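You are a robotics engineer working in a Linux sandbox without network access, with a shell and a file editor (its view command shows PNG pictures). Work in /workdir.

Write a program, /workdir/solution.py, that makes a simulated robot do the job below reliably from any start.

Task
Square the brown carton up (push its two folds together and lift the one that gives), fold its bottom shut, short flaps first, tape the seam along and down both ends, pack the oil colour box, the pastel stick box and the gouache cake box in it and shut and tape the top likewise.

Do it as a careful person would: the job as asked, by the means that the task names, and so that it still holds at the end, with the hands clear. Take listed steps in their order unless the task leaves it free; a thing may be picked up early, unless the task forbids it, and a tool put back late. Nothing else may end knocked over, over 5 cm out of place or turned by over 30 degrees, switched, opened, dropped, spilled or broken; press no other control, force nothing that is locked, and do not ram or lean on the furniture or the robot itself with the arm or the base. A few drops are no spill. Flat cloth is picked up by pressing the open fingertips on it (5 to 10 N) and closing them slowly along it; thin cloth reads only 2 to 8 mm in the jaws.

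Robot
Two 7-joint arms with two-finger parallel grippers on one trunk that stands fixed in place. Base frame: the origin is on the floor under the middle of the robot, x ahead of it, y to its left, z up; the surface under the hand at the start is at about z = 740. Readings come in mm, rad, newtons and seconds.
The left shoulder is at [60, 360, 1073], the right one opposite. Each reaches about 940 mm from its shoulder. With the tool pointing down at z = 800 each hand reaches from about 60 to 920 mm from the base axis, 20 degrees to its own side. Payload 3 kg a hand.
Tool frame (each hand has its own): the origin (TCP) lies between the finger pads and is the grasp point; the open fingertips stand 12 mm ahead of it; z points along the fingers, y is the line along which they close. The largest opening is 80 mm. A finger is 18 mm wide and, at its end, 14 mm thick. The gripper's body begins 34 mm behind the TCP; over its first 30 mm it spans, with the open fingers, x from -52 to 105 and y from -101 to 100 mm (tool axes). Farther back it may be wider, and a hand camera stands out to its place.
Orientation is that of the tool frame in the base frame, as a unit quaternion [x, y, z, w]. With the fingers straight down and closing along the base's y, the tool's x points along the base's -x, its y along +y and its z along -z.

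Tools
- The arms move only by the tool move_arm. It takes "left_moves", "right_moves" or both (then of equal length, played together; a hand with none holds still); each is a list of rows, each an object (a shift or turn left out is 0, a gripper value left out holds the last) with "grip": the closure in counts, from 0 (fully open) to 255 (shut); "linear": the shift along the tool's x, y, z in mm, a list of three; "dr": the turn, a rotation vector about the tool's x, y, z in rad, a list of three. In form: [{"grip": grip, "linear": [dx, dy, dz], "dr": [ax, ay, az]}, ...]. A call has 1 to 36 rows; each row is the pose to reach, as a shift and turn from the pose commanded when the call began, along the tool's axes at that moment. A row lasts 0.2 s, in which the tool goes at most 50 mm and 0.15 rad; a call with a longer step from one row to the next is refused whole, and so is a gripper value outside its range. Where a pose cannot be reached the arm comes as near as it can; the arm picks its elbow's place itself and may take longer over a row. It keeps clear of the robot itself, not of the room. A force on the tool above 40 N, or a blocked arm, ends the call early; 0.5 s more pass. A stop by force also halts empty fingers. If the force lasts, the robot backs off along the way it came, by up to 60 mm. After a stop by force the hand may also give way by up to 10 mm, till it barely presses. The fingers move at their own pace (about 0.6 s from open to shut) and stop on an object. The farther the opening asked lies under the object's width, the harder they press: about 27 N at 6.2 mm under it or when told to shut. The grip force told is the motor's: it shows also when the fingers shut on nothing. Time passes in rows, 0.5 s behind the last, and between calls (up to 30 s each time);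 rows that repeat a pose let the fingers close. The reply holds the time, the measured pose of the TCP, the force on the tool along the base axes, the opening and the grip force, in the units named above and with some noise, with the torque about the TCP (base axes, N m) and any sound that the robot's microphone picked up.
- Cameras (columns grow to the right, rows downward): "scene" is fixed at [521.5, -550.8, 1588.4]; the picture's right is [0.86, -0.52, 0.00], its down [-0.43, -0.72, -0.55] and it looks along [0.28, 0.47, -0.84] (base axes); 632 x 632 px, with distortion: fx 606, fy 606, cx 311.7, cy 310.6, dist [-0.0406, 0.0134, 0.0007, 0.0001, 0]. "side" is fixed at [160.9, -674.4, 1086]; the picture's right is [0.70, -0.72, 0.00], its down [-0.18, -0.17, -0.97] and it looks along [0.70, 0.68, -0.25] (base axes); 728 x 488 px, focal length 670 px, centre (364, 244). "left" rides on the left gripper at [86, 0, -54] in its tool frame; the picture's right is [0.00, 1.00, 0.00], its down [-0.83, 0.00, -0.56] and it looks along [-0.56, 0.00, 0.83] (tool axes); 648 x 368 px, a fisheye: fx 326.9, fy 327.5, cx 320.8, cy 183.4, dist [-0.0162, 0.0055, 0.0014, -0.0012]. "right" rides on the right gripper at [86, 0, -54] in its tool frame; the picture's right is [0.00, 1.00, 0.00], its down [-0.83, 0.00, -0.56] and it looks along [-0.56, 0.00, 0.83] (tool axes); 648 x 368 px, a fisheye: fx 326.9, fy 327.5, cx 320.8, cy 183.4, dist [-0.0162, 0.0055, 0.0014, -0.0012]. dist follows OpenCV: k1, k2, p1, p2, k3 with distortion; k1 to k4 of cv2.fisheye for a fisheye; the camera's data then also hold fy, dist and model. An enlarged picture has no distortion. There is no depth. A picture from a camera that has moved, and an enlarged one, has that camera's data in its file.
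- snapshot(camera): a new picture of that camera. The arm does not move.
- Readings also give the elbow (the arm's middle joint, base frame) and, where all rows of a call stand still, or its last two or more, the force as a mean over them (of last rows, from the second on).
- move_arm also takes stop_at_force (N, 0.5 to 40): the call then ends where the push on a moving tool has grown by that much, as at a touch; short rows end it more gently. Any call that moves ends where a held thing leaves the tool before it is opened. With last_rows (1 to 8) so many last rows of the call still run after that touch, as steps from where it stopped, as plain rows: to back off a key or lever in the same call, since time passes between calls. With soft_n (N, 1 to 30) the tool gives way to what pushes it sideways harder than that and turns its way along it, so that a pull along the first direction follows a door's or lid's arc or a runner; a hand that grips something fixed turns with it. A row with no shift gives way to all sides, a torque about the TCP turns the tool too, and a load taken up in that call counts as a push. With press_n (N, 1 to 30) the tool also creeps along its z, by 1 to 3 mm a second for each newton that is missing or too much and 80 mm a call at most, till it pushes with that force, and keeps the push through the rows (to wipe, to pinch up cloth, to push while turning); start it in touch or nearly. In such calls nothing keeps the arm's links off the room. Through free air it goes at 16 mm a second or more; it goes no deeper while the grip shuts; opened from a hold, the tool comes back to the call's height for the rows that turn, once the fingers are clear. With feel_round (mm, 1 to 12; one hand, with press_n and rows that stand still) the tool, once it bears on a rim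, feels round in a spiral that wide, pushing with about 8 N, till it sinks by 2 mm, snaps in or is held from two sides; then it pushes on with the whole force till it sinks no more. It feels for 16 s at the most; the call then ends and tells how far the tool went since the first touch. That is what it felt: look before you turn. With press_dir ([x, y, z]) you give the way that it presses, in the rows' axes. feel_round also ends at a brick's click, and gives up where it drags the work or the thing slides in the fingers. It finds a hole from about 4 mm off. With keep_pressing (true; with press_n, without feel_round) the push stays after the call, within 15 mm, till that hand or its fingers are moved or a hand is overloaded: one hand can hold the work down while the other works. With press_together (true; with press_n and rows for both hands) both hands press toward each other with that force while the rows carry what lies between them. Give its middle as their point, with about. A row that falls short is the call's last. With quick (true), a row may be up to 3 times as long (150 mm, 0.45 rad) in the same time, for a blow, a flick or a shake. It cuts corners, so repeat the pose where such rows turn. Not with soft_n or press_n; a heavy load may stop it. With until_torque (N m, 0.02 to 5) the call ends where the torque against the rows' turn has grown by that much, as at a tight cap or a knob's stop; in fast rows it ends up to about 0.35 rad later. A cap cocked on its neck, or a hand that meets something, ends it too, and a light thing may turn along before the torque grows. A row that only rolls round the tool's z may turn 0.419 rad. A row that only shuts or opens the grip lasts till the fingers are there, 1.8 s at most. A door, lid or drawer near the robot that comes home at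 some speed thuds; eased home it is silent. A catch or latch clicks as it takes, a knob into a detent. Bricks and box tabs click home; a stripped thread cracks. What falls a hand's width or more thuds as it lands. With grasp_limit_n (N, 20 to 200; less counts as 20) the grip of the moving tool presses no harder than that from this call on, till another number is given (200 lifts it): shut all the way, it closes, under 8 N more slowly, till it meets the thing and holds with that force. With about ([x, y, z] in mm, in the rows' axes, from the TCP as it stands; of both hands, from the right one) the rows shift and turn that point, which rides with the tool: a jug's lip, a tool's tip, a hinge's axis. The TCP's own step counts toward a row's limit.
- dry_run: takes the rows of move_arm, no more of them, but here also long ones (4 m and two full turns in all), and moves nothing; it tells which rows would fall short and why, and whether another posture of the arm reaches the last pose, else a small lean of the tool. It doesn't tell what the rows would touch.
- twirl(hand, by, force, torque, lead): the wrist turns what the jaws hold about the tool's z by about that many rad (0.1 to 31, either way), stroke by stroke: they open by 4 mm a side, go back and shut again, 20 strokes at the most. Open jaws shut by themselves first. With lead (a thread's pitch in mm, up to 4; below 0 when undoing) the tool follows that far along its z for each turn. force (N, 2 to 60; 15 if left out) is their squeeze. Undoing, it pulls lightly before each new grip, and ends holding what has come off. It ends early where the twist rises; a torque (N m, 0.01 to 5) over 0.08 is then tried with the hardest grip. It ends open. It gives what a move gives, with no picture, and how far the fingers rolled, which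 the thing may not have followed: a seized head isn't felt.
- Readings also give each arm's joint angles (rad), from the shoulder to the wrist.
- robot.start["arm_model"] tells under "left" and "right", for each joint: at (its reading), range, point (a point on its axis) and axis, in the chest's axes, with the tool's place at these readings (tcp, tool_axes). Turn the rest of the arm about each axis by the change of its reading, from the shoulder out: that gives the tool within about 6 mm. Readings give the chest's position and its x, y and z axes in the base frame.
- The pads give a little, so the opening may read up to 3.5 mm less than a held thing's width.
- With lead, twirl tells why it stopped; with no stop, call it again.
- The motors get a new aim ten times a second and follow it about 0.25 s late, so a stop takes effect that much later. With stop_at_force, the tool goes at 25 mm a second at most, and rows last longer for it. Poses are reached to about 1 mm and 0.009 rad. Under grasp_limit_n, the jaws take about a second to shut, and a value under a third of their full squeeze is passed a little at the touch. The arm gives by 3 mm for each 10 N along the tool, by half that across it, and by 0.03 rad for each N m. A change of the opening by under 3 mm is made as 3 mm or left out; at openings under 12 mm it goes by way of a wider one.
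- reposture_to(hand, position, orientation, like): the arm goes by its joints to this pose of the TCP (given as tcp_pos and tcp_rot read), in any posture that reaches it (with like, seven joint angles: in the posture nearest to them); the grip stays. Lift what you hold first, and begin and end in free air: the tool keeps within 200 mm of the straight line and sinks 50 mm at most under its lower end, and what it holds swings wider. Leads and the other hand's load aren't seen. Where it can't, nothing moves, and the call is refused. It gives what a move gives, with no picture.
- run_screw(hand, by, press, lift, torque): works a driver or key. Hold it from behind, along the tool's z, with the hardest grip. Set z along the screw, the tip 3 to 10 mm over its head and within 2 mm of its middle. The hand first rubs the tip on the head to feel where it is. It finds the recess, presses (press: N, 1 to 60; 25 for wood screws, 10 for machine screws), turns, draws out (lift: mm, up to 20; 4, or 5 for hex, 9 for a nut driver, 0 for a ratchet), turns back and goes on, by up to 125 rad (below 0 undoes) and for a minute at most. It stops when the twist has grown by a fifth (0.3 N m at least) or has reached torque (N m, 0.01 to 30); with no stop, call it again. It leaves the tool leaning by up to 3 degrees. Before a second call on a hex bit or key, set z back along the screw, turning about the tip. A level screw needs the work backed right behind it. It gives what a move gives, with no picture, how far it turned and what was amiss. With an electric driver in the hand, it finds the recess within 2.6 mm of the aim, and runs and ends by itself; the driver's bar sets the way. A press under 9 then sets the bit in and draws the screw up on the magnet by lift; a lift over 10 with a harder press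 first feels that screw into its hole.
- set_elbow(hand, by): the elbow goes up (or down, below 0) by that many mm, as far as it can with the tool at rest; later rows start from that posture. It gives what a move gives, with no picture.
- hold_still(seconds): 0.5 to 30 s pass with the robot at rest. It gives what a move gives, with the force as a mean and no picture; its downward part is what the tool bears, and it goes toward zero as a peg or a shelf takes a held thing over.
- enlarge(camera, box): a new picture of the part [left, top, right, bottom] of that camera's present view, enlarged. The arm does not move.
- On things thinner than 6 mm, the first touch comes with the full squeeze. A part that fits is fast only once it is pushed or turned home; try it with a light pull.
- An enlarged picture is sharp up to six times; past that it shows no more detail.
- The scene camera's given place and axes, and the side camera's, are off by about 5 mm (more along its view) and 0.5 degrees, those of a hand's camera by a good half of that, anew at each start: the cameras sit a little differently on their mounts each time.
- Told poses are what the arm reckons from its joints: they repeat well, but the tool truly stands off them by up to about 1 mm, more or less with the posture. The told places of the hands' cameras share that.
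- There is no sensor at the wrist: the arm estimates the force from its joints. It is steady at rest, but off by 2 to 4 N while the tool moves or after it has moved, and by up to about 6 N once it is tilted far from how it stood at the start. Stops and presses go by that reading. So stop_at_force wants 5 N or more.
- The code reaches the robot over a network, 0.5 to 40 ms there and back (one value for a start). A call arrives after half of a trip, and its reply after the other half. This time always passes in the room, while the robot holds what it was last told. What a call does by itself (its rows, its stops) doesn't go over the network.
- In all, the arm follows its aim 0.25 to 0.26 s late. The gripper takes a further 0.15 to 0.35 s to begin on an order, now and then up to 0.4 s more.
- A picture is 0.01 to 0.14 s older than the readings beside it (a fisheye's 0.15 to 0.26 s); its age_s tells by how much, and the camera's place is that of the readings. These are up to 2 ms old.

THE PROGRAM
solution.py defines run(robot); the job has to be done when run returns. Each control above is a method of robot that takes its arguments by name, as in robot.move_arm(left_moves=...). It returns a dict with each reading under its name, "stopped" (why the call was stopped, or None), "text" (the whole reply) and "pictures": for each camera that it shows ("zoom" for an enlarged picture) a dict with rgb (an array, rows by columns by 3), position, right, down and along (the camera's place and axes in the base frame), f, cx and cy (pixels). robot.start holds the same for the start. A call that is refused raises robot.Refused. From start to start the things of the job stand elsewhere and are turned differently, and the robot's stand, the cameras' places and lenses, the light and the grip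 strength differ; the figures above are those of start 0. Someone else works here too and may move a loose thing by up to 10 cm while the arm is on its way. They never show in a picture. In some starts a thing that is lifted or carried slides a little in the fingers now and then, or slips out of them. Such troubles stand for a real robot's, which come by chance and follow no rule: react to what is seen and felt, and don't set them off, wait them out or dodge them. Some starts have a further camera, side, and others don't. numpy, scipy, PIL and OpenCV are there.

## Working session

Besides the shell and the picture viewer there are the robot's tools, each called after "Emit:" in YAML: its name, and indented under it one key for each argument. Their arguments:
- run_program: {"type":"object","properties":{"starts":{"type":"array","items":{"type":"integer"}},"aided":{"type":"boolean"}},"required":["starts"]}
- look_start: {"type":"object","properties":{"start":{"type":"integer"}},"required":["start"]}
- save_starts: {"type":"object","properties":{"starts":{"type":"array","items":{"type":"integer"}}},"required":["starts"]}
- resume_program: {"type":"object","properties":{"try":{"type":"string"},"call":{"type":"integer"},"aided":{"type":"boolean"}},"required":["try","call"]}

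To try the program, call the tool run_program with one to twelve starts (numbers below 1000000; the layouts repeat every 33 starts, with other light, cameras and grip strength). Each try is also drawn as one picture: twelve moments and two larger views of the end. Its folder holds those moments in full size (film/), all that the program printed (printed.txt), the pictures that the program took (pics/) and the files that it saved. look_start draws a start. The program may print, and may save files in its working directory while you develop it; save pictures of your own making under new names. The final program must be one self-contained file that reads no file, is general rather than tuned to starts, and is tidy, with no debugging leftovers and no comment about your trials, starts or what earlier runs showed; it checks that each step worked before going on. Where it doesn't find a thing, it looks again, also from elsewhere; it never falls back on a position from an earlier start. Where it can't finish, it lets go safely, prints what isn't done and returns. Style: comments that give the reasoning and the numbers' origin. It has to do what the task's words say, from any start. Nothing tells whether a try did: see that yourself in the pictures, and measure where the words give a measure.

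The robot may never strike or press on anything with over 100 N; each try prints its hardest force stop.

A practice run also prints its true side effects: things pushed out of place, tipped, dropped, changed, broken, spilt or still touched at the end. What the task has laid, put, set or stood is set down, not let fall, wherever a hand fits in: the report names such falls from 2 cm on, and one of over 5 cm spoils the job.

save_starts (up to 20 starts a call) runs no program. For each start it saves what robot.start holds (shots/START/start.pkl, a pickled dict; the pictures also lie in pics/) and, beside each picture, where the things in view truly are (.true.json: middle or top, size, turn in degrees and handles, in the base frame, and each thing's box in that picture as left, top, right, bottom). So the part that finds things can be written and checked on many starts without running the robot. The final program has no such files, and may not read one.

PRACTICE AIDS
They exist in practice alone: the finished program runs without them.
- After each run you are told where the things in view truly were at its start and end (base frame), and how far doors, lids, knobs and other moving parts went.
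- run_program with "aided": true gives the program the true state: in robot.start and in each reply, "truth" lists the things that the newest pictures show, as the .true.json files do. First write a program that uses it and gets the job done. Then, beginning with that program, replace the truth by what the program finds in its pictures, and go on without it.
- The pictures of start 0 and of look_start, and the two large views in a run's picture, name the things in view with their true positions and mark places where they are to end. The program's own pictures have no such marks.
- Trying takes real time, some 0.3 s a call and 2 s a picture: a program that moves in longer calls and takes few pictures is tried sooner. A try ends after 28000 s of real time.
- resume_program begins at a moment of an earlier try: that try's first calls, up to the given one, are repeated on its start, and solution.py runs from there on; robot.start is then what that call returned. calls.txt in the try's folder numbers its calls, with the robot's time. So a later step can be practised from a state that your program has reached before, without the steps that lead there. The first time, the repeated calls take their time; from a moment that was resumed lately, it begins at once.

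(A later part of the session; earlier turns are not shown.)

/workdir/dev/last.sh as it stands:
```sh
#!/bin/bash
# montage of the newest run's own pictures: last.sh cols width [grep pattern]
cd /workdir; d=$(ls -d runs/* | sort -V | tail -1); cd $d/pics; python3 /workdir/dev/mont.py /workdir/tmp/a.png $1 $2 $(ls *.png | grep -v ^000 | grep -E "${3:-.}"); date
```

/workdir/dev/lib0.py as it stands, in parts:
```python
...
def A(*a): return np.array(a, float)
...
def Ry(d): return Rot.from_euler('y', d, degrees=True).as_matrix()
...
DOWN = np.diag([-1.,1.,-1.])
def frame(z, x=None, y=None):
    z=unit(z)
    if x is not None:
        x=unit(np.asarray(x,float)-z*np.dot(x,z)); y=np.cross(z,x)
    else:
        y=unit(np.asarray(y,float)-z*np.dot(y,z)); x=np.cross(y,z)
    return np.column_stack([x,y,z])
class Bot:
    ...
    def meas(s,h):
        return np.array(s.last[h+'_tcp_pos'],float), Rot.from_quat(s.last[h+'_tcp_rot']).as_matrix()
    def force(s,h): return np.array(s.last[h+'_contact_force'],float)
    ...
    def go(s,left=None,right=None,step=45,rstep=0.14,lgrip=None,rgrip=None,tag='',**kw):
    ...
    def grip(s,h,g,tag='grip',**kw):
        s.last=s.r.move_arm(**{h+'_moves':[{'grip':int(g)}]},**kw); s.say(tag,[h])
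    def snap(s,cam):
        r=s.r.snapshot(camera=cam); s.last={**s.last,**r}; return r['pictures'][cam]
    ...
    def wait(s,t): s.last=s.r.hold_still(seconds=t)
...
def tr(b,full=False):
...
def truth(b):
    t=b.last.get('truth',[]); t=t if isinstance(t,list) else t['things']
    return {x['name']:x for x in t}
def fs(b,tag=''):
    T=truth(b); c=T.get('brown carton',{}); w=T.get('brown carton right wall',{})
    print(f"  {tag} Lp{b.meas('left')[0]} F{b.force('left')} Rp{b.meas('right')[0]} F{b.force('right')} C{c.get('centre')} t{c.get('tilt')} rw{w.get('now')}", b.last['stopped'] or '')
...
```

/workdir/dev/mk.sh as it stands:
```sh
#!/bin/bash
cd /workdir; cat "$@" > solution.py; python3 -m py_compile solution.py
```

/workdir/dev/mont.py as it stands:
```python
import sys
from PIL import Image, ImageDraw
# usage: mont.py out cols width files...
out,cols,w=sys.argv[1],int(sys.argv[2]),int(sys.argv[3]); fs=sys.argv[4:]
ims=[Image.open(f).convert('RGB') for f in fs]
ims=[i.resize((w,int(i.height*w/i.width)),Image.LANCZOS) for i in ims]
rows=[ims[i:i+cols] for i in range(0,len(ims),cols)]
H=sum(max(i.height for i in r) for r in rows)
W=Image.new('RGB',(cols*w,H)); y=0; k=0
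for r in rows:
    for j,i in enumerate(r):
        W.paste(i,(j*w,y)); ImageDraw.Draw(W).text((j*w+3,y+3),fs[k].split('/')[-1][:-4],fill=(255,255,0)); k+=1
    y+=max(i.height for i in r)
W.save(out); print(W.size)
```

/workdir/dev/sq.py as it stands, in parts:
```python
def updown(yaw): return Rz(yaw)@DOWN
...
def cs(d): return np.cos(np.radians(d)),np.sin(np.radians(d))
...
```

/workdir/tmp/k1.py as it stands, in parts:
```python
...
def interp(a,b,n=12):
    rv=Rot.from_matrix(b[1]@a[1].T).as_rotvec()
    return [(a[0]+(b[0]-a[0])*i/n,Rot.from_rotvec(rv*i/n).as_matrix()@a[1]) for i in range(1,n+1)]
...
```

Emit:
resume_program:
  try: "020_start23"
  call: 48
  aided: true

```text
start 23: the program ran to its end; ended at 96 s after 18 calls; force stops 0; side effects: none; picture: runs/021_start23/film.png
truly, at the start (base frame, mm): brown carton middle [675.0, -85.0, 742.0], turned -90.0 degrees; oil colour box middle [626.0, 223.0, 755.0], turned 42.0 degrees; brown carton inside top [633.0, -85.0, 818.0], turned -90.0 degrees; pastel stick box middle [867.0, 157.0, 753.0], turned 64.0 degrees; gouache cake box middle [730.0, 188.0, 751.0], turned -84.0 degrees; brown carton back bottom flap middle [589.0, -235.0, 751.0], turned to 0.0 degrees (shut 90.0, open 0.0); brown carton front bottom flap middle [589.0, -85.0, 742.0], turned to 0.0 degrees (shut 90.0, open 0.0); brown carton back wall middle [675.0, -235.0, 751.0], turned to 178.0 degrees (shut 90.0, open 0.0); brown carton right bottom flap middle [593.0, -270.0, 744.0], turned to -0.0 degrees (shut 90.0, open 0.0); brown carton left bottom flap middle [593.0, -50.0, 748.0], turned to 0.0 degrees (shut 90.0, open 0.0); brown carton right wall middle [675.0, -270.0, 744.0], turned to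 2.0 degrees (shut 90.0, open 0.0); brown carton left wall middle [675.0, -50.0, 748.0], turned to 2.0 degrees (shut 90.0, open 0.0); brown carton back top flap middle [761.0, -235.0, 751.0], turned to 0.0 degrees (shut 90.0, open 0.0); brown carton front top flap middle [761.0, -85.0, 742.0], turned to 0.0 degrees (shut 90.0, open 0.0); brown carton right top flap middle [757.0, -270.0, 744.0], turned to -0.0 degrees (shut 90.0, open 0.0); brown carton left top flap middle [757.0, -50.0, 748.0], turned to 0.0 degrees (shut 90.0, open 0.0)
truly, at the end (base frame, mm): brown carton middle [662.0, 186.0, 742.0], turned -92.0 degrees; oil colour box middle [800.0, 385.0, 755.0], turned 0.0 degrees; brown carton inside top [620.0, 187.0, 818.0], turned -92.0 degrees; pastel stick box middle [867.0, 157.0, 753.0], turned 64.0 degrees; gouache cake box middle [819.0, 304.0, 751.0], turned -13.0 degrees; brown carton back wall middle [658.0, 47.0, 802.0], turned to 157.7 degrees (shut 90.0, open 0.0); brown carton back top flap middle [744.0, 44.0, 802.0], turned to 0.1 degrees (shut 90.0, open 0.0); brown carton right wall middle [657.0, 5.0, 770.0], turned to 22.3 degrees (shut 90.0, open 0.0); brown carton back bottom flap middle [572.0, 50.0, 802.0], turned to 0.1 degrees (shut 90.0, open 0.0); brown carton right top flap middle [739.0, 3.0, 770.0], turned to 0.1 degrees (shut 90.0, open 0.0); brown carton right bottom flap middle [574.0, 8.0, 770.0], turned to 0.0 degrees (shut 90.0, open 0.0); brown carton left bottom flap middle [581.0, 229.0, 774.0], turned to 0.1 degrees (shut 90.0, open 0.0); brown carton left wall middle [663.0, 227.0, 774.0], turned to 22.3 degrees (shut 90.0, open 0.0); brown carton front top flap middle [748.0, 183.0, 742.0], turned to 0.2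 degrees (shut 90.0, open 0.0); brown carton front bottom flap middle [576.0, 188.0, 742.0], turned to 0.2 degrees (shut 90.0, open 0.0); brown carton left top flap middle [746.0, 224.0, 774.0], turned to 0.1 degrees (shut 90.0, open 0.0)
truly, parts that move: brown carton back bottom flap turns from 90 (shut) to 0 (open) degrees: 0 at the start, 0 to 0.1 on the way, 0.1 at the end; brown carton front bottom flap turns from 90 (shut) to 0 (open) degrees: 0 at the start, 0 to 0.2 on the way, 0.2 at the end; brown carton back wall turns from 90 (shut) to 0 (open) degrees: 178 at the start, 46.8 to 178 on the way, 157.7 at the end; brown carton right bottom flap turns from 90 (shut) to 0 (open) degrees: -0 at the start, -0 to -0 on the way, 0 at the end; brown carton left bottom flap turns from 90 (shut) to 0 (open) degrees: 0 at the start, 0 to 0.1 on the way, 0.1 at the end; brown carton right wall turns from 90 (shut) to 0 (open) degrees: 2 at the start, 2 to 133.2 on the way, 22.3 at the end; brown carton left wall turns from 90 (shut) to 0 (open) degrees: 2 at the start, 2 to 133.2 on the way, 22.3 at the end; brown carton back top flap turns from 90 (shut) to 0 (open) degrees: 0 at the start, 0 to 0.1 on the way, 0.1 at the end
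  over Lp[ 559.7  380.1 1000.2] F[0.5 0.5 0.6] Rp[662.5  36.  903.3] F[ 0.2  1.8 -0.7] C[662.0, 126.0, 742.0] t0 rw63.7 
  90 Lp[ 559.6  380.1 1000.2] F[0.5 0.4 0.6] Rp[662.6 106.  905.6] F[0.1 0.8 0.4] C[662.0, 126.0, 742.0] t0 rw63.7 
  130 Lp[ 559.4  380.1 1000.3] F[1.  0.1 0.5] Rp[660.6 179.2 873.4] F[ 0.6 -1.1  3.6] C[659.0, 169.0, 742.0] t0 rw49.8 
  160 Lp[ 559.6  380.1 1000.2] F[ 0.8 -0.2  0.3] Rp[662.7 127.1 811.3] F[1.1 1.  3.9] C[662.0, 173.0, 742.0] t0 rw20.4 
  178 Lp[ 559.6  380.  1000.2] F[0.8 0.  0.3] Rp[662.3 136.5 764.9] F[1.4 1.8 2.3] C[662.0, 186.0, 742.0] t0 rw2.3 
  back 160 Lp[ 559.6  380.1 1000.2] F[0.6 0.  0.4] Rp[663.1 129.3 811.9] F[-0.3  1.7  0.8] C[662.0, 186.0, 742.0] t0 rw20.7 
  back 140 Lp[ 559.6  380.1 1000.2] F[ 0.9 -0.4  0.2] Rp[662.1 103.2 857.5] F[0.8 3.6 1.4] C[662.0, 186.0, 742.0] t0 rw22.3 
  back 120 Lp[ 559.6  380.  1000.2] F[ 1.5 -0.1  0.4] Rp[661.8  64.8 896.8] F[0.7 1.8 0.8] C[662.0, 186.0, 742.0] t0 rw22.3 
  back 110 Lp[ 559.6  380.1 1000.2] F[ 1.4 -0.1  0.2] Rp[662.   40.1 908.4] F[ 0.1  2.2 -0.7] C[662.0, 186.0, 742.0] t0 rw22.3 
  back 100 Lp[ 559.6  380.1 1000.2] F[ 1.4 -0.1  0.4] Rp[661.7  13.8 914.8] F[-0.5  1.3 -0.2] C[662.0, 186.0, 742.0] t0 rw22.3 
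  back 90 Lp[ 559.7  380.1 1000.2] F[1.4 0.2 0.3] Rp[662.2 -13.4 917.9] F[0.4 0.6 0.4] C[662.0, 186.0, 742.0] t0 rw22.3 
  back 80 Lp[ 559.6  380.1 1000.2] F[1.5 0.  0.7] Rp[662.4 -41.  915.6] F[0.8 5.  3. ] C[662.0, 186.0, 742.0] t0 rw22.3 
  rest Lp[ 559.6  380.1 1000.2] F[1.5 0.  0.8] Rp[662.1 -13.7 969.9] F[-0.4  1.1  2.4] C[662.0, 186.0, 742.0] t0 rw22.3 
   T: C[662.0, 186.0, 742.0] y-92.0 t0 bbf=0 btf=0 fbf=0 ftf=0 lbf=0 ltf=0 rbf=0 rtf=0 rw=22
```

```bash
cd /workdir && dev/last.sh 3 500 side
```

```text
(1500, 670)
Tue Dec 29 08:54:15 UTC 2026
```

View /workdir/tmp/a.png

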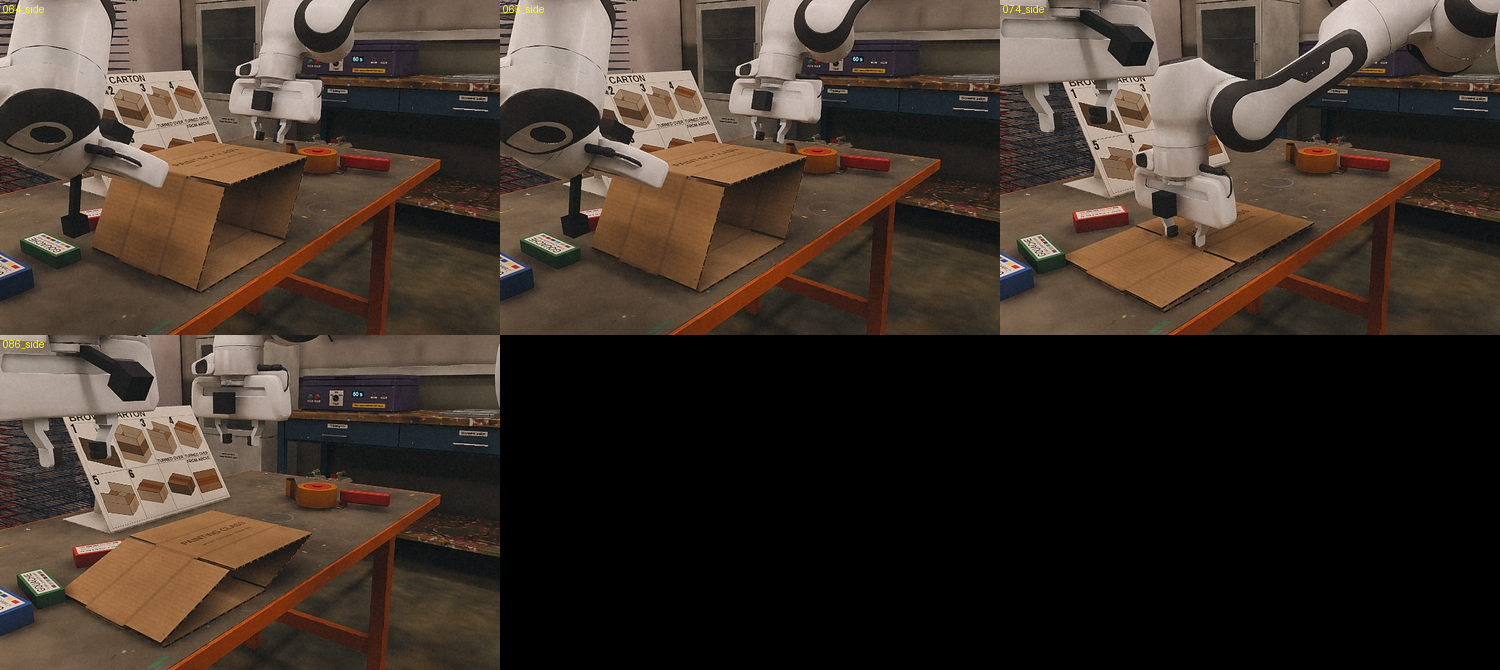

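```bash
cd /workdir && cat > dev/e1.py <<'E'
def run(robot):
    b=Bot(robot); b.snap('side')
    X=662; yb=16
    b.go(left=[(A(600,300,960),None),(A(560,380,1000),DOWN)],right=[(A(X,-106,960),None),(A(X,40,940),updown(90))],rgrip=100,tag=None)
    def P(c,i,dy=0,s=-20):
        co,sn=cs(c); return A(X,yb+110+s-150*co+dy+i*co,743.6+3.6+12.5+150*sn-i*sn),updown(90)
    b.go(right=[P(64,-10),P(64,0),P(55,0)],step=10,tag=None); fs(b,'55')
    b.go(right=[P(56,4),P(62,4),P(70,4)],step=6,tag=None); fs(b,'70')
    b.go(right=[P(80,4),P(90,4)],step=8,tag=None); fs(b,'90')
    b.go(right=[P(100,4),P(110,4),P(120,3),P(130,2,-20)],step=12,tag=None); fs(b,'130')
    b.go(right=[P(140,2,-60),P(150,0,-100),P(160,0,-120)],step=12,tag=None); fs(b,'160')
    b.go(right=[P(170,0,-120),P(178,0,-120)],step=8,tag=None); fs(b,'178'); b.snap('side')
    for c in (160,140,120,110,100,90):
        b.go(right=[P(c,-3 if c>120 else -8,-120)],step=12,tag=None); fs(b,f'back {c}')
    b.go(right=[P(90,-60,-120)],tag=None); b.wait(2); fs(b,'rest'); b.snap('side'); tr(b)
E
dev/mk.sh dev/lib0.py dev/kin.py dev/cam.py dev/sq.py dev/e1.py
```

```text
(no output)
```

Emit:
resume_program:
  try: "020_start23"
  call: 48
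  aided: true

```text
start 23: the program ran to its end; ended at 97 s after 18 calls; force stops 0; side effects: none; picture: runs/022_start23/film.png
truly, at the start (base frame, mm): brown carton middle [675.0, -85.0, 742.0], turned -90.0 degrees; oil colour box middle [626.0, 223.0, 755.0], turned 42.0 degrees; brown carton inside top [633.0, -85.0, 818.0], turned -90.0 degrees; pastel stick box middle [867.0, 157.0, 753.0], turned 64.0 degrees; gouache cake box middle [730.0, 188.0, 751.0], turned -84.0 degrees; brown carton back bottom flap middle [589.0, -235.0, 751.0], turned to 0.0 degrees (shut 90.0, open 0.0); brown carton front bottom flap middle [589.0, -85.0, 742.0], turned to 0.0 degrees (shut 90.0, open 0.0); brown carton back wall middle [675.0, -235.0, 751.0], turned to 178.0 degrees (shut 90.0, open 0.0); brown carton right bottom flap middle [593.0, -270.0, 744.0], turned to -0.0 degrees (shut 90.0, open 0.0); brown carton left bottom flap middle [593.0, -50.0, 748.0], turned to 0.0 degrees (shut 90.0, open 0.0); brown carton right wall middle [675.0, -270.0, 744.0], turned to 2.0 degrees (shut 90.0, open 0.0); brown carton left wall middle [675.0, -50.0, 748.0], turned to 2.0 degrees (shut 90.0, open 0.0); brown carton back top flap middle [761.0, -235.0, 751.0], turned to 0.0 degrees (shut 90.0, open 0.0); brown carton front top flap middle [761.0, -85.0, 742.0], turned to 0.0 degrees (shut 90.0, open 0.0); brown carton right top flap middle [757.0, -270.0, 744.0], turned to -0.0 degrees (shut 90.0, open 0.0); brown carton left top flap middle [757.0, -50.0, 748.0], turned to 0.0 degrees (shut 90.0, open 0.0)
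truly, at the end (base frame, mm): brown carton middle [663.0, 127.0, 742.0], turned -90.0 degrees; oil colour box middle [800.0, 385.0, 755.0], turned 0.0 degrees; brown carton inside top [621.0, 127.0, 818.0], turned -90.0 degrees; pastel stick box middle [867.0, 157.0, 753.0], turned 64.0 degrees; gouache cake box middle [817.0, 289.0, 751.0], turned 0.0 degrees; brown carton back wall middle [663.0, -11.0, 805.0], turned to 156.7 degrees (shut 90.0, open 0.0); brown carton back bottom flap middle [577.0, -11.0, 805.0], turned to 0.1 degrees (shut 90.0, open 0.0); brown carton back top flap middle [749.0, -11.0, 805.0], turned to 0.1 degrees (shut 90.0, open 0.0); brown carton right wall middle [663.0, -53.0, 772.0], turned to 23.3 degrees (shut 90.0, open 0.0); brown carton right bottom flap middle [581.0, -53.0, 772.0], turned to 0.0 degrees (shut 90.0, open 0.0); brown carton right top flap middle [746.0, -53.0, 772.0], turned to 0.1 degrees (shut 90.0, open 0.0); brown carton left wall middle [663.0, 169.0, 775.0], turned to 23.3 degrees (shut 90.0, open 0.0); brown carton left bottom flap middle [580.0, 169.0, 775.0], turned to 0.1 degrees (shut 90.0, open 0.0); brown carton left top flap middle [745.0, 169.0, 775.0], turned to 0.1 degrees (shut 90.0, open 0.0); brown carton front bottom flap middle [577.0, 127.0, 742.0], turned to 0.2 degrees (shut 90.0, open 0.0); brown carton front top flap middle [749.0, 127.0, 742.0], turned to 0.2 degrees (shut 90.0, open 0.0)
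truly, parts that move: brown carton back bottom flap turns from 90 (shut) to 0 (open) degrees: 0 at the start, 0 to 0.1 on the way, 0.1 at the end; brown carton front bottom flap turns from 90 (shut) to 0 (open) degrees: 0 at the start, 0 to 0.2 on the way, 0.2 at the end; brown carton back wall turns from 90 (shut) to 0 (open) degrees: 178 at the start, 116.3 to 178 on the way, 156.7 at the end; brown carton right bottom flap turns from 90 (shut) to 0 (open) degrees: -0 at the start, -0 to -0 on the way, 0 at the end; brown carton left bottom flap turns from 90 (shut) to 0 (open) degrees: 0 at the start, 0 to 0.1 on the way, 0.1 at the end; brown carton right wall turns from 90 (shut) to 0 (open) degrees: 2 at the start, 2 to 63.7 on the way, 23.3 at the end; brown carton left wall turns from 90 (shut) to 0 (open) degrees: 2 at the start, 2 to 63.7 on the way, 23.3 at the end; brown carton back top flap turns from 90 (shut) to 0 (open) degrees: 0 at the start, 0 to 0.1 on the way, 0.1 at the end
  55 Lp[ 559.6  380.1 1000.2] F[ 0.7 -0.1  1. ] Rp[661.8  19.8 882.8] F[-0.5  2.6  1.2] C[662.0, 126.0, 742.0] t0 rw55.4 
  70 Lp[ 559.6  380.  1000.2] F[ 0.7 -0.2  1.1] Rp[662.2  56.2 896.5] F[0.4 1.3 1.1] C[662.0, 129.0, 742.0] t0 rw55.2 
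  90 Lp[ 559.6  380.1 1000.2] F[0.8 0.2 1. ] Rp[662.5 106.4 905.4] F[1.4 0.5 1.7] C[662.0, 129.0, 742.0] t0 rw55.2 
  130 Lp[ 559.7  379.9 1000.2] F[1.1 0.4 0.7] Rp[660.7 179.2 872.7] F[1.1 0.9 2.4] C[662.0, 129.0, 742.0] t0 rw55.2 
  160 Lp[ 559.7  380.  1000.2] F[1.  0.4 0.7] Rp[662.5 127.4 811.3] F[0.6 2.7 3. ] C[663.0, 125.0, 742.0] t0 rw24.1 
  178 Lp[ 559.7  380.  1000.3] F[1.  0.3 0.8] Rp[662.2 135.7 764.3] F[0.1 2.5 3.2] C[663.0, 128.0, 742.0] t0 rw2.8 
  back 160 Lp[ 559.8  379.9 1000.2] F[1.2 0.4 0.7] Rp[662.5 129.9 811.8] F[-0.4  3.2  2.4] C[663.0, 127.0, 742.0] t0 rw23.3 
  back 140 Lp[ 559.9  380.  1000.1] F[1.4 0.6 0.9] Rp[662.7 103.  858.4] F[0.7 2.4 0.7] C[663.0, 127.0, 742.0] t0 rw23.3 
  back 120 Lp[ 559.8  380.  1000.2] F[1.7 0.5 1.4] Rp[662.3  65.2 896.4] F[-0.6  1.9 -0.2] C[663.0, 127.0, 742.0] t0 rw23.3 
  back 110 Lp[ 559.8  380.  1000.2] F[1.5 0.4 1.2] Rp[662.1  40.  908.1] F[0.7 1.  0.3] C[663.0, 127.0, 742.0] t0 rw23.3 
  back 100 Lp[ 559.8  380.  1000.2] F[1.4 0.4 1.5] Rp[661.9  13.7 915.2] F[0.9 5.1 2.7] C[663.0, 127.0, 742.0] t0 rw23.3 
  back 90 Lp[ 559.7  380.  1000.2] F[1.3 0.5 1.2] Rp[661.7 -13.5 917.8] F[0.3 2.2 3.1] C[663.0, 127.0, 742.0] t0 rw23.3 
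  rest Lp[ 559.7  379.9 1000.2] F[ 1.8 -0.4  0.6] Rp[662.3 -14.1 969.5] F[0.  2.3 0.5] C[663.0, 127.0, 742.0] t0 rw23.3 
   T: C[663.0, 127.0, 742.0] y-90.0 t0 bbf=0 btf=0 fbf=0 ftf=0 lbf=0 ltf=0 rbf=0 rtf=0 rw=23
```

```bash
cd /workdir
cat > dev/e1.py <<'E'
def run(robot):
    b=Bot(robot); b.snap('side')
    R1=frame((1,0,0),x=(0,-1,0))
    b.go(left=[(A(600,300,960),None),(A(560,400,1050),DOWN)],right=[(A(661,-130,960),None),(A(500,-60,940),Ry(-45)@updown(90)),(A(490,70,882),R1)],rgrip=100,tag='pre')
    b.go(right=[(A(565,70,881),R1)],tag='at'); b.snap('side')
    b.grip('right',255,grasp_limit_n=20); tr(b)
    b.go(right=[(A(565,70,960),R1)],tag='lift'); tr(b); b.snap('side')
    b.go(right=[(A(600,50,1020),Ry(45)@R1),(A(660,0,1020),Ry(90)@R1)],tag='turn'); tr(b); b.snap('side')
    b.go(right=[(A(630,-140,1020),DOWN)],tag='yaw'); T=tr(b); b.snap('side')
    b.go(right=[(A(630,-140,975),DOWN)],tag='low',step=15); T=tr(b)
    b.go(right=[(A(630,-140,962),DOWN)],tag='low',step=5); T=tr(b); b.snap('side')
    b.grip('right',150)
    b.go(right=[(A(630,-140,1050),DOWN)],tag='up'); b.snap('side'); b.snap('right'); T=tr(b)
    for n,t in T.items(): print(n,t['centre'])
E
dev/mk.sh dev/lib0.py dev/kin.py dev/cam.py dev/sq.py dev/e1.py
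```

```text
(no output)
```

Emit:
resume_program:
  try: "020_start23"
  call: 48
  aided: true

```text
start 23: the program crashed; ended at 89 s after 18 calls; force stops 0; side effects: none; picture: runs/023_start23/film.png
truly, at the start (base frame, mm): brown carton middle [675.0, -85.0, 742.0], turned -90.0 degrees; oil colour box middle [626.0, 223.0, 755.0], turned 42.0 degrees; brown carton inside top [633.0, -85.0, 818.0], turned -90.0 degrees; pastel stick box middle [867.0, 157.0, 753.0], turned 64.0 degrees; gouache cake box middle [730.0, 188.0, 751.0], turned -84.0 degrees; brown carton back bottom flap middle [589.0, -235.0, 751.0], turned to 0.0 degrees (shut 90.0, open 0.0); brown carton front bottom flap middle [589.0, -85.0, 742.0], turned to 0.0 degrees (shut 90.0, open 0.0); brown carton back wall middle [675.0, -235.0, 751.0], turned to 178.0 degrees (shut 90.0, open 0.0); brown carton right bottom flap middle [593.0, -270.0, 744.0], turned to -0.0 degrees (shut 90.0, open 0.0); brown carton left bottom flap middle [593.0, -50.0, 748.0], turned to 0.0 degrees (shut 90.0, open 0.0); brown carton right wall middle [675.0, -270.0, 744.0], turned to 2.0 degrees (shut 90.0, open 0.0); brown carton left wall middle [675.0, -50.0, 748.0], turned to 2.0 degrees (shut 90.0, open 0.0); brown carton back top flap middle [761.0, -235.0, 751.0], turned to 0.0 degrees (shut 90.0, open 0.0); brown carton front top flap middle [761.0, -85.0, 742.0], turned to 0.0 degrees (shut 90.0, open 0.0); brown carton right top flap middle [757.0, -270.0, 744.0], turned to -0.0 degrees (shut 90.0, open 0.0); brown carton left top flap middle [757.0, -50.0, 748.0], turned to 0.0 degrees (shut 90.0, open 0.0)
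truly, at the end (base frame, mm): brown carton middle [653.0, 7.0, 864.0], turned 180.0 degrees; oil colour box middle [800.0, 385.0, 755.0], turned 0.0 degrees; brown carton inside top [653.0, -70.0, 906.0], turned 180.0 degrees; pastel stick box middle [867.0, 157.0, 753.0], turned 64.0 degrees; gouache cake box middle [817.0, 289.0, 751.0], turned 0.0 degrees; brown carton back bottom flap middle [620.0, -144.0, 950.0], turned to -0.8 degrees (shut 90.0, open 0.0); brown carton right bottom flap middle [525.0, -67.0, 946.0], turned to 0.0 degrees (shut 90.0, open 0.0); brown carton left bottom flap middle [748.0, -69.0, 946.0], turned to 0.1 degrees (shut 90.0, open 0.0); brown carton front bottom flap middle [653.0, 7.0, 950.0], turned to 0.2 degrees (shut 90.0, open 0.0); brown carton back wall middle [620.0, -143.0, 864.0], turned to 102.8 degrees (shut 90.0, open 0.0); brown carton right wall middle [524.0, -68.0, 864.0], turned to 77.2 degrees (shut 90.0, open 0.0); brown carton left wall middle [748.0, -69.0, 864.0], turned to 77.2 degrees (shut 90.0, open 0.0); brown carton back top flap middle [620.0, -143.0, 778.0], turned to 0.2 degrees (shut 90.0, open 0.0); brown carton right top flap middle [525.0, -67.0, 782.0], turned to 0.1 degrees (shut 90.0, open 0.0); brown carton left top flap middle [748.0, -69.0, 782.0], turned to 0.1 degrees (shut 90.0, open 0.0); brown carton front top flap middle [653.0, 7.0, 778.0], turned to 0.2 degrees (shut 90.0, open 0.0)
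truly, parts that move: brown carton back bottom flap turns from 90 (shut) to 0 (open) degrees: 0 at the start, -2.1 to 1.4 on the way, -0.8 at the end; brown carton front bottom flap turns from 90 (shut) to 0 (open) degrees: 0 at the start, 0 to 0.2 on the way, 0.2 at the end; brown carton back wall turns from 90 (shut) to 0 (open) degrees: 178 at the start, 102.6 to 178 on the way, 102.8 at the end; brown carton right bottom flap turns from 90 (shut) to 0 (open) degrees: -0 at the start, -0 to -0 on the way, 0 at the end; brown carton left bottom flap turns from 90 (shut) to 0 (open) degrees: 0 at the start, 0 to 0.1 on the way, 0.1 at the end; brown carton right wall turns from 90 (shut) to 0 (open) degrees: 2 at the start, 2 to 77.4 on the way, 77.2 at the end; brown carton left wall turns from 90 (shut) to 0 (open) degrees: 2 at the start, 2 to 77.4 on the way, 77.2 at the end; brown carton back top flap turns from 90 (shut) to 0 (open) degrees: 0 at the start, 0 to 0.2 on the way, 0.2 at the end
[73.1] pre | l p[ 560.5  400.5 1050.2] e[0.5 0.5 0.2] a0.6 F[ 1.1 -0.8  1.4] o41.0 | r p[490.3  70.4 881.7] e[ 0.3  0.4 -0.3] a0.2 F[2.  2.  4.4] o48.3
[74.0] at | r p[564.7  70.  880.6] e[-0.3  0.  -0.4] a0.1 F[0.3 4.1 2.8] o48.3
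[77.8] grip | r p[565.6  69.9 881.2] e[ 0.6 -0.1  0.2] a0.1 F[0.6 4.  2.3] o3.4
   T: C[661.0, 123.0, 742.0] y-90.0 t0 bbf=-0 btf=0 fbf=0 ftf=0 lbf=0 ltf=0 rbf=0 rtf=0 rw=65 
[78.8] lift | r p[565.4  69.9 960.3] e[ 0.4 -0.1  0.3] a0.2 F[2.4 5.6 1.8] o3.4
   T: C[656.0, 96.0, 810.0] y-90.0 t2 bbf=1 btf=0 fbf=0 ftf=0 lbf=0 ltf=0 rbf=0 rtf=0 rw=76 
[81.7] turn | r p[ 660.    -0.1 1020.4] e[ 0.  -0.1  0.4] a0.6 F[ 1.6  1.1 -0.1] o3.4
   T: C[514.0, 24.0, 917.0] y-90.0 t87 bbf=-2 btf=0 fbf=0 ftf=0 lbf=0 ltf=0 rbf=0 rtf=0 rw=77 
[84.6] yaw | r p[ 630.  -140.3 1020.3] e[ 0.  -0.3  0.3] a0.4 F[0.7 3.7 0.9] o3.4
   T: C[652.0, 8.0, 918.0] y-180.0 t88 bbf=-2 btf=0 fbf=0 ftf=0 lbf=0 ltf=0 rbf=0 rtf=0 rw=77 
[85.8] low | r p[ 629.6 -140.2  974.8] e[-0.4 -0.2 -0.2] a0.5 F[0.4 1.5 2. ] o3.4
   T: C[653.0, 8.0, 873.0] y180.0 t88 bbf=-2 btf=0 fbf=0 ftf=0 lbf=0 ltf=0 rbf=0 rtf=0 rw=77 
[86.8] low | r p[ 629.6 -139.8  962.3] e[-0.4  0.2  0.3] a0.3 F[0.9 3.3 2.6] o3.4
   T: C[653.0, 9.0, 864.0] y180.0 t89 bbf=-1 btf=0 fbf=0 ftf=0 lbf=0 ltf=0 rbf=0 rtf=0 rw=77 
[88.0] grip | r p[ 629.6 -139.8  962.3] e[-0.4  0.2  0.3] a0.3 F[0.6 3.  3.1] o33.4
[88.9] up | r p[ 629.5 -140.1 1050.7] e[-0.5 -0.1  0.7] a0.3 F[1.2 2.1 1.2] o33.4
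   T: C[653.0, 7.0, 864.0] y180.0 t90 bbf=-1 btf=0 fbf=0 ftf=0 lbf=0 ltf=0 rbf=0 rtf=0 rw=77 
brown carton [653.0, 7.0, 864.0]
oil colour box [800.0, 385.0, 755.0]
Traceback (most recent call last):
  File "solution.py", line 217, in run
    for n,t in T.items(): print(n,t['centre'])
                                  ~^^^^^^^^^^
KeyError: 'centre'
```

```bash
cd /workdir && dev/last.sh 3 500 "side|right"
```

```text
(1500, 1005)
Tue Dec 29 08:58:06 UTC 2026
```

View /workdir/tmp/a.png

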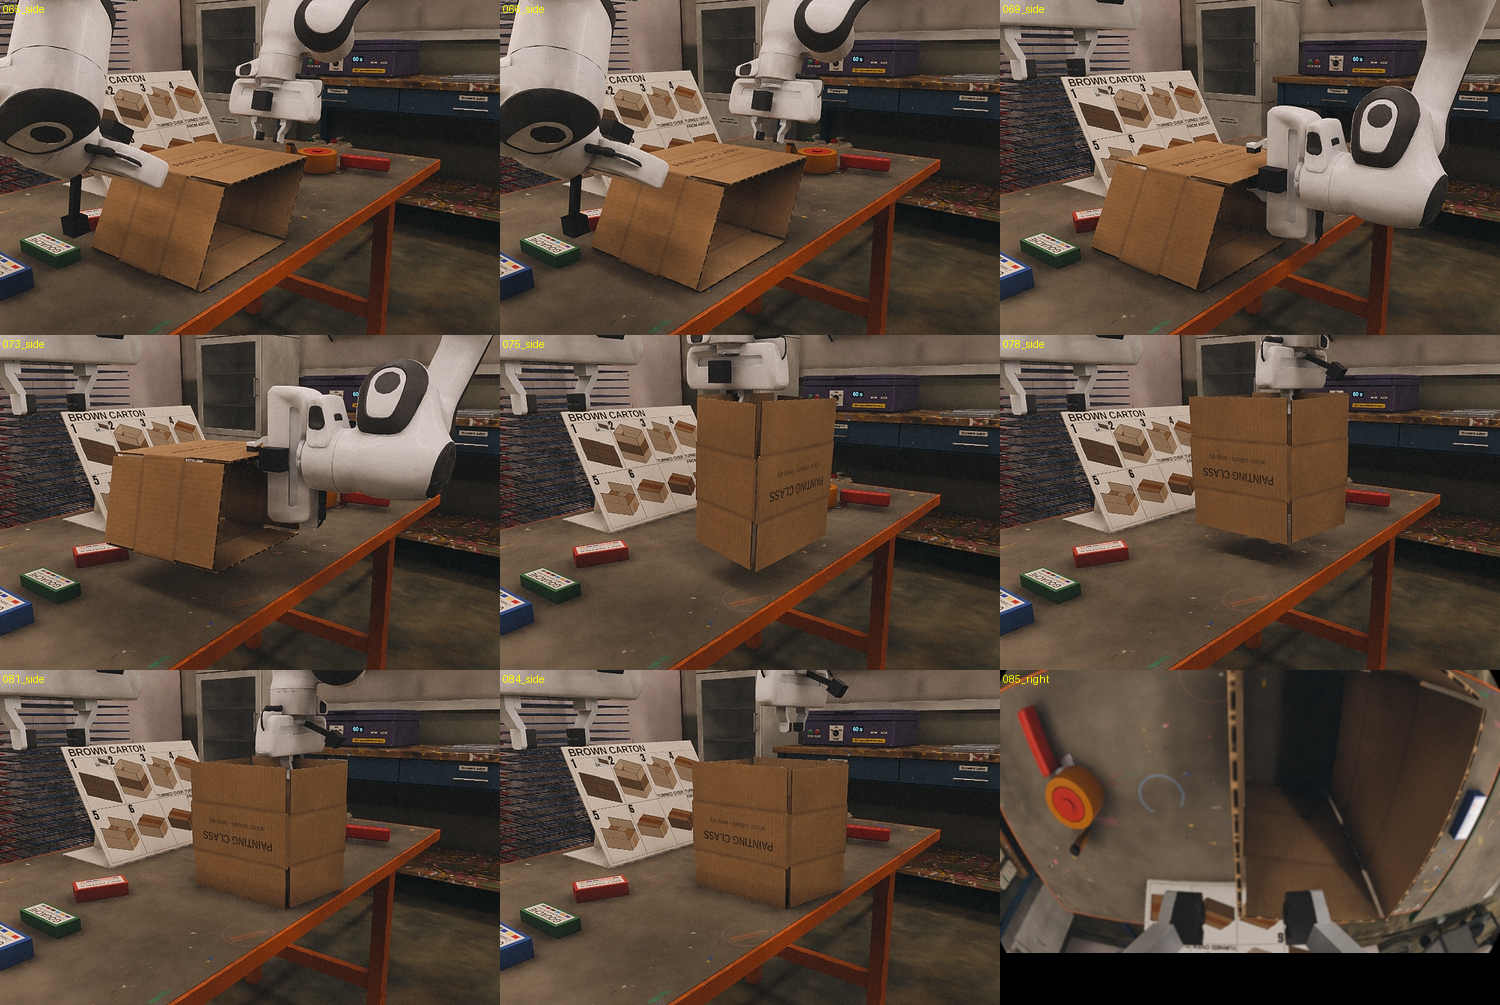

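```bash
cd /workdir
tail -1 runs/023_start23/calls.txt
python3 - <<'E'
s=open('/workdir/dev/lib0.py').read()
s+='''
def ft(b,tag=''):
    T=truth(b); c=T.get('brown carton',{}); g=lambda n:T.get('brown carton '+n,{}).get('now',np.nan)
    print(f" {tag} L{b.meas('left')[0]}F{b.force('left')} R{b.meas('right')[0]}F{b.force('right')} C{np.array(c.get('centre',[0]),int)} y{c.get('yaw')} t{c.get('tilt')} phi{g('right wall'):.0f} bot",' '.join(f"{w[0]}{g(w+' bottom flap'):.0f}" for w in ('right','left','back','front')),'top',' '.join(f"{g(w+' top flap'):.0f}" for w in ('right','left','back','front')),(b.last['stopped'] or '')[:70],*[l[:150] for l in b.last['text'].split('\\n') if not l.startswith(('t:','left_','left j','right_','right j','chest','stopped'))])
'''
open('/workdir/dev/lib0.py','w').write(s)
E
cat > dev/e1.py <<'E'
def run(robot):
    b=Bot(robot); b.snap('side'); b.snap('right')
    R=updown(90)
    def P(xh,sg,th,r=58,y=-93):
        c,s=cs(th); return A(xh+sg*(r*s-3.6*c-14),y,908+r*c+3.6*s+12),R
    xh=521
    b.go(right=[(A(xh-40,-93,1030),R),(A(xh-40,-93,978),R),P(xh,1,-3)],rgrip=255,tag=None); ft(b,'pre')
    for th in (15,30,45,60,75,90,100):
        b.go(right=[P(xh,1,th)],step=8,tag=None); ft(b,f'{th}')
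    b.snap('side'); b.snap('right')
    b.go(right=[(A(560,-93,1030),R)],tag=None); ft(b,'up'); b.snap('right')
E
dev/mk.sh dev/lib0.py dev/kin.py dev/cam.py dev/sq.py dev/e1.py
```

```text
66 88.9 s snapshot
```

Emit:
resume_program:
  try: "023_start23"
  call: 66
  aided: true

```text
start 23: the program ran to its end; ended at 101 s after 14 calls; force stops 1, the hardest at 54 N; side effects: none; picture: runs/024_start23/film.png
truly, at the start (base frame, mm): brown carton middle [675.0, -85.0, 742.0], turned -90.0 degrees; oil colour box middle [626.0, 223.0, 755.0], turned 42.0 degrees; brown carton inside top [633.0, -85.0, 818.0], turned -90.0 degrees; pastel stick box middle [867.0, 157.0, 753.0], turned 64.0 degrees; gouache cake box middle [730.0, 188.0, 751.0], turned -84.0 degrees; brown carton back bottom flap middle [589.0, -235.0, 751.0], turned to 0.0 degrees (shut 90.0, open 0.0); brown carton front bottom flap middle [589.0, -85.0, 742.0], turned to 0.0 degrees (shut 90.0, open 0.0); brown carton back wall middle [675.0, -235.0, 751.0], turned to 178.0 degrees (shut 90.0, open 0.0); brown carton right bottom flap middle [593.0, -270.0, 744.0], turned to -0.0 degrees (shut 90.0, open 0.0); brown carton left bottom flap middle [593.0, -50.0, 748.0], turned to 0.0 degrees (shut 90.0, open 0.0); brown carton right wall middle [675.0, -270.0, 744.0], turned to 2.0 degrees (shut 90.0, open 0.0); brown carton left wall middle [675.0, -50.0, 748.0], turned to 2.0 degrees (shut 90.0, open 0.0); brown carton back top flap middle [761.0, -235.0, 751.0], turned to 0.0 degrees (shut 90.0, open 0.0); brown carton front top flap middle [761.0, -85.0, 742.0], turned to 0.0 degrees (shut 90.0, open 0.0); brown carton right top flap middle [757.0, -270.0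, 744.0], turned to -0.0 degrees (shut 90.0, open 0.0); brown carton left top flap middle [757.0, -50.0, 748.0], turned to 0.0 degrees (shut 90.0, open 0.0)
truly, at the end (base frame, mm): brown carton middle [708.0, 2.0, 864.0], turned -177.0 degrees; oil colour box middle [800.0, 385.0, 755.0], turned 0.0 degrees; brown carton inside top [713.0, -75.0, 906.0], turned -177.0 degrees; pastel stick box middle [867.0, 157.0, 753.0], turned 64.0 degrees; gouache cake box middle [817.0, 289.0, 751.0], turned 0.0 degrees; brown carton right bottom flap middle [607.0, -82.0, 944.0], turned to 21.7 degrees (shut 90.0, open 0.0); brown carton right wall middle [593.0, -81.0, 864.0], turned to 83.8 degrees (shut 90.0, open 0.0); brown carton back bottom flap middle [701.0, -153.0, 950.0], turned to -1.3 degrees (shut 90.0, open 0.0); brown carton front bottom flap middle [708.0, 2.0, 950.0], turned to 0.2 degrees (shut 90.0, open 0.0); brown carton back wall middle [701.0, -152.0, 864.0], turned to 96.2 degrees (shut 90.0, open 0.0); brown carton right top flap middle [593.0, -81.0, 782.0], turned to 0.1 degrees (shut 90.0, open 0.0); brown carton left bottom flap middle [816.0, -69.0, 946.0], turned to -0.1 degrees (shut 90.0, open 0.0); brown carton back top flap middle [701.0, -152.0, 778.0], turned to -0.4 degrees (shut 90.0, open 0.0); brown carton left wall middle [816.0, -69.0, 864.0], turned to 83.8 degrees (shut 90.0, open 0.0); brown carton front top flap middle [708.0, 1.0, 778.0], turned to 0.9 degrees (shut 90.0, open 0.0); brown carton left top flap middle [816.0, -69.0, 782.0], turned to 0.1 degrees (shut 90.0, open 0.0)
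truly, parts that move: brown carton back bottom flap turns from 90 (shut) to 0 (open) degrees: 0 at the start, -3.6 to 1.4 on the way, -1.3 at the end; brown carton front bottom flap turns from 90 (shut) to 0 (open) degrees: 0 at the start, 0 to 0.2 on the way, 0.2 at the end; brown carton back wall turns from 90 (shut) to 0 (open) degrees: 178 at the start, 95.9 to 178 on the way, 96.2 at the end; brown carton right bottom flap turns from 90 (shut) to 0 (open) degrees: -0 at the start, -0 to 49.9 on the way, 21.7 at the end; brown carton left bottom flap turns from 90 (shut) to 0 (open) degrees: 0 at the start, -0.1 to 0.1 on the way, -0.1 at the end; brown carton right wall turns from 90 (shut) to 0 (open) degrees: 2 at the start, 2 to 84.1 on the way, 83.8 at the end; brown carton left wall turns from 90 (shut) to 0 (open) degrees: 2 at the start, 2 to 84.1 on the way, 83.8 at the end; brown carton back top flap turns from 90 (shut) to 0 (open) degrees: 0 at the start, -2.9 to 0.2 on the way, -0.4 at the end
 pre L[ 560.3  400.3 1050.5]F[0.5 0.6 0.8] R[500.5 -93.6 977.6]F[0.4 4.1 3.6] C[653   7 864] y180.0 t90 phi77 bot r1 l0 b-1 f0 top 0 0 0 0 
 15 L[ 560.4  400.3 1050.5]F[0.5 0.7 0.6] R[518.8 -92.9 977.6]F[-0.4  3.   5.8] C[666   9 864] y-180.0 t90 phi78 bot r3 l0 b-1 f0 top 0 0 0 0 
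 30 L[ 560.4  400.2 1050.4]F[0.7 0.4 0.3] R[532.8 -93.1 971.4]F[-0.9  2.2  2.9] C[678  10 864] y-178.0 t90 phi79 bot r2 l0 b-1 f0 top 0 0 0 0 
 45 L[ 560.3  400.3 1050.5]F[0.6 0.4 0.2] R[546.2 -93.5 965.8]F[-1.7  1.8  7.8] C[689  10 864] y-177.0 t90 phi79 bot r5 l0 b-1 f0 top 0 0 -0 1 
 60 L[ 559.9  400.2 1050.6]F[0.7 0.9 0.5] R[558.8 -93.1 963.6]F[-0.1 -0.2 23.7] C[689  12 864] y-177.0 t90 phi79 bot r14 l0 b-1 f0 top 0 0 -2 2 
 75 L[ 560.3  400.1 1050.4]F[ 0.5  0.  -0.5] R[559.9 -93.4 948.9]F[ 0.4 -0.2  2.1] C[710  10 864] y-173.0 t90 phi80 bot r1 l0 b-1 f0 top 0 0 -1 1 stopped in row 2 (right hand): the force on the tool passed its limit  stops so far: 1, the hardest at 54 N
 90 L[ 559.8  400.2 1050.7]F[ 0.5 -0.1 -0.3] R[568.  -91.1 940.2]F[-2.  -0.7 32.8] C[693  14 876] y-172.0 t89 phi80 bot r31 l0 b-4 f0 top 0 0 -3 3  stops so far: 1, the hardest at 54 N
 100 L[ 559.7  400.2 1050.8]F[ 0.4  0.3 -0.3] R[566.9 -91.1 927.1]F[-1.4  0.4 28.5] C[694   5 876] y-177.0 t89 phi84 bot r50 l-0 b-3 f0 top 0 0 -2 2  stops so far: 1, the hardest at 54 N
 up L[ 561.   400.2 1050.1]F[1.1 0.5 0.4] R[ 560.5  -92.5 1030.1]F[0.6 1.1 3.1] C[708   2 864] y-177.0 t90 phi84 bot r22 l-0 b-1 f0 top 0 0 -0 1  stops so far: 1, the hardest at 54 N
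```

```bash
cd /workdir && dev/last.sh 3 500 "side|right"
```

```text
(1500, 670)
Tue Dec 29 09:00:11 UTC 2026
```

View /workdir/tmp/a.png

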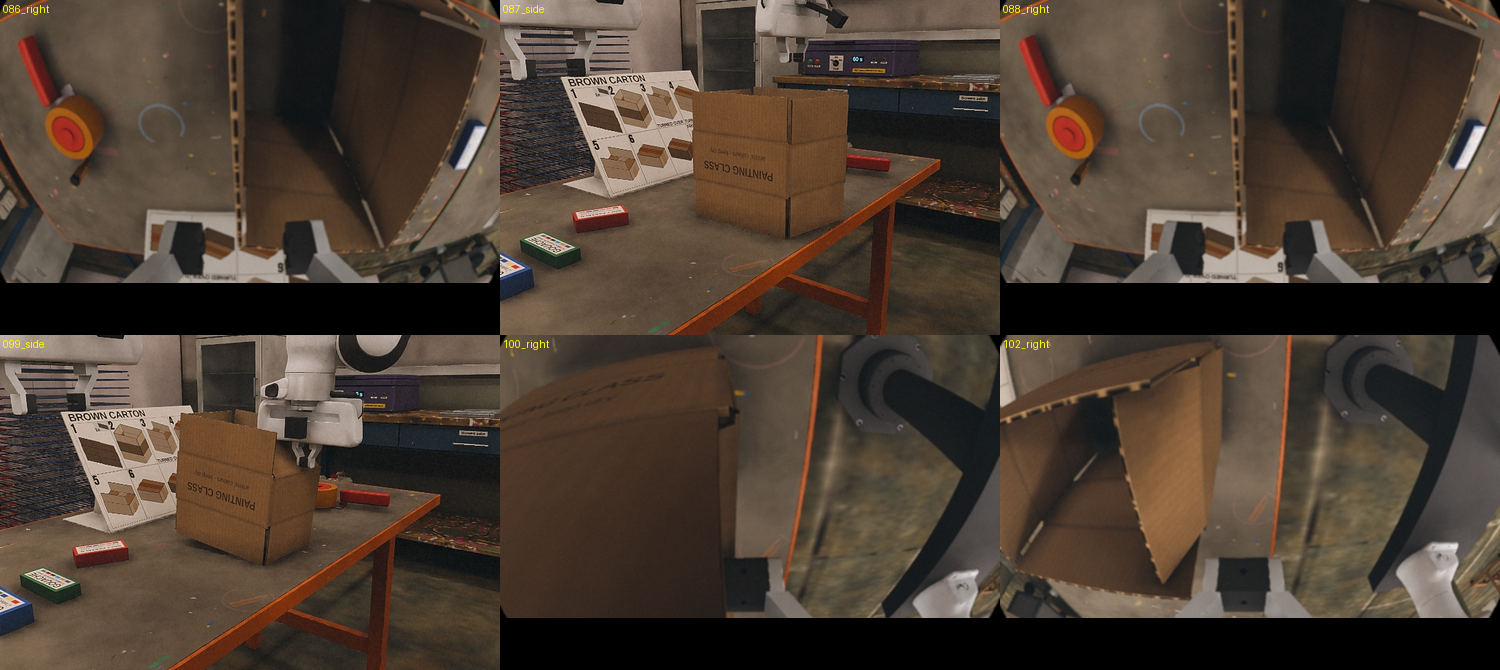

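```bash
cd /workdir
cat > dev/e1.py <<'E'
def run(robot):
    b=Bot(robot); b.snap('side'); b.snap('right')
    R=updown(-90)
    def P(h,n,th,i=None,r=75,back=4):
        c,s=cs(th); i=np.interp(th,[20,45],[2.5,0]) if i is None else i
        return h+n*(r*s-1.8*c-back)+A(0,0,r*c+1.8*s+12.5-i),R
    b.go(right=[(A(560,-350,1050),DOWN)],left=[(A(560,100,1060),R)],lgrip=255,tag=None)
    for k in (0,1):
        T=truth(b); f=T['brown carton '+('right','left')[k]+' bottom flap']
        ax=A(*f['axis']); ax*=np.sign(ax[1]); h=A(*f['pivot'])+ax*33; n=np.cross(ax,(0,0,1))*(1,-1)[k]
        print(h,n)
        b.go(left=[P(h,n,0,-40),P(h,n,0,-5)],tag=None)
        b.go(left=[P(h,n,0)],step=3,tag=None); ft(b,'pre')
        for ths in ((8,15),(22,30),(45,60),(75,90),(105,120)):
            b.go(left=[P(h,n,th) for th in ths],step=8,tag=None); ft(b,f'{ths[-1]}')
        b.snap('side')
        b.go(left=[P(h,n,th,-3) for th in (105,90,75,60,45)]+[P(h,n,45,-70)],step=20,tag=None); ft(b,'up'); b.snap('left'); b.snap('side')
E
dev/mk.sh dev/lib0.py dev/kin.py dev/cam.py dev/sq.py dev/e1.py
```

```text
(no output)
```

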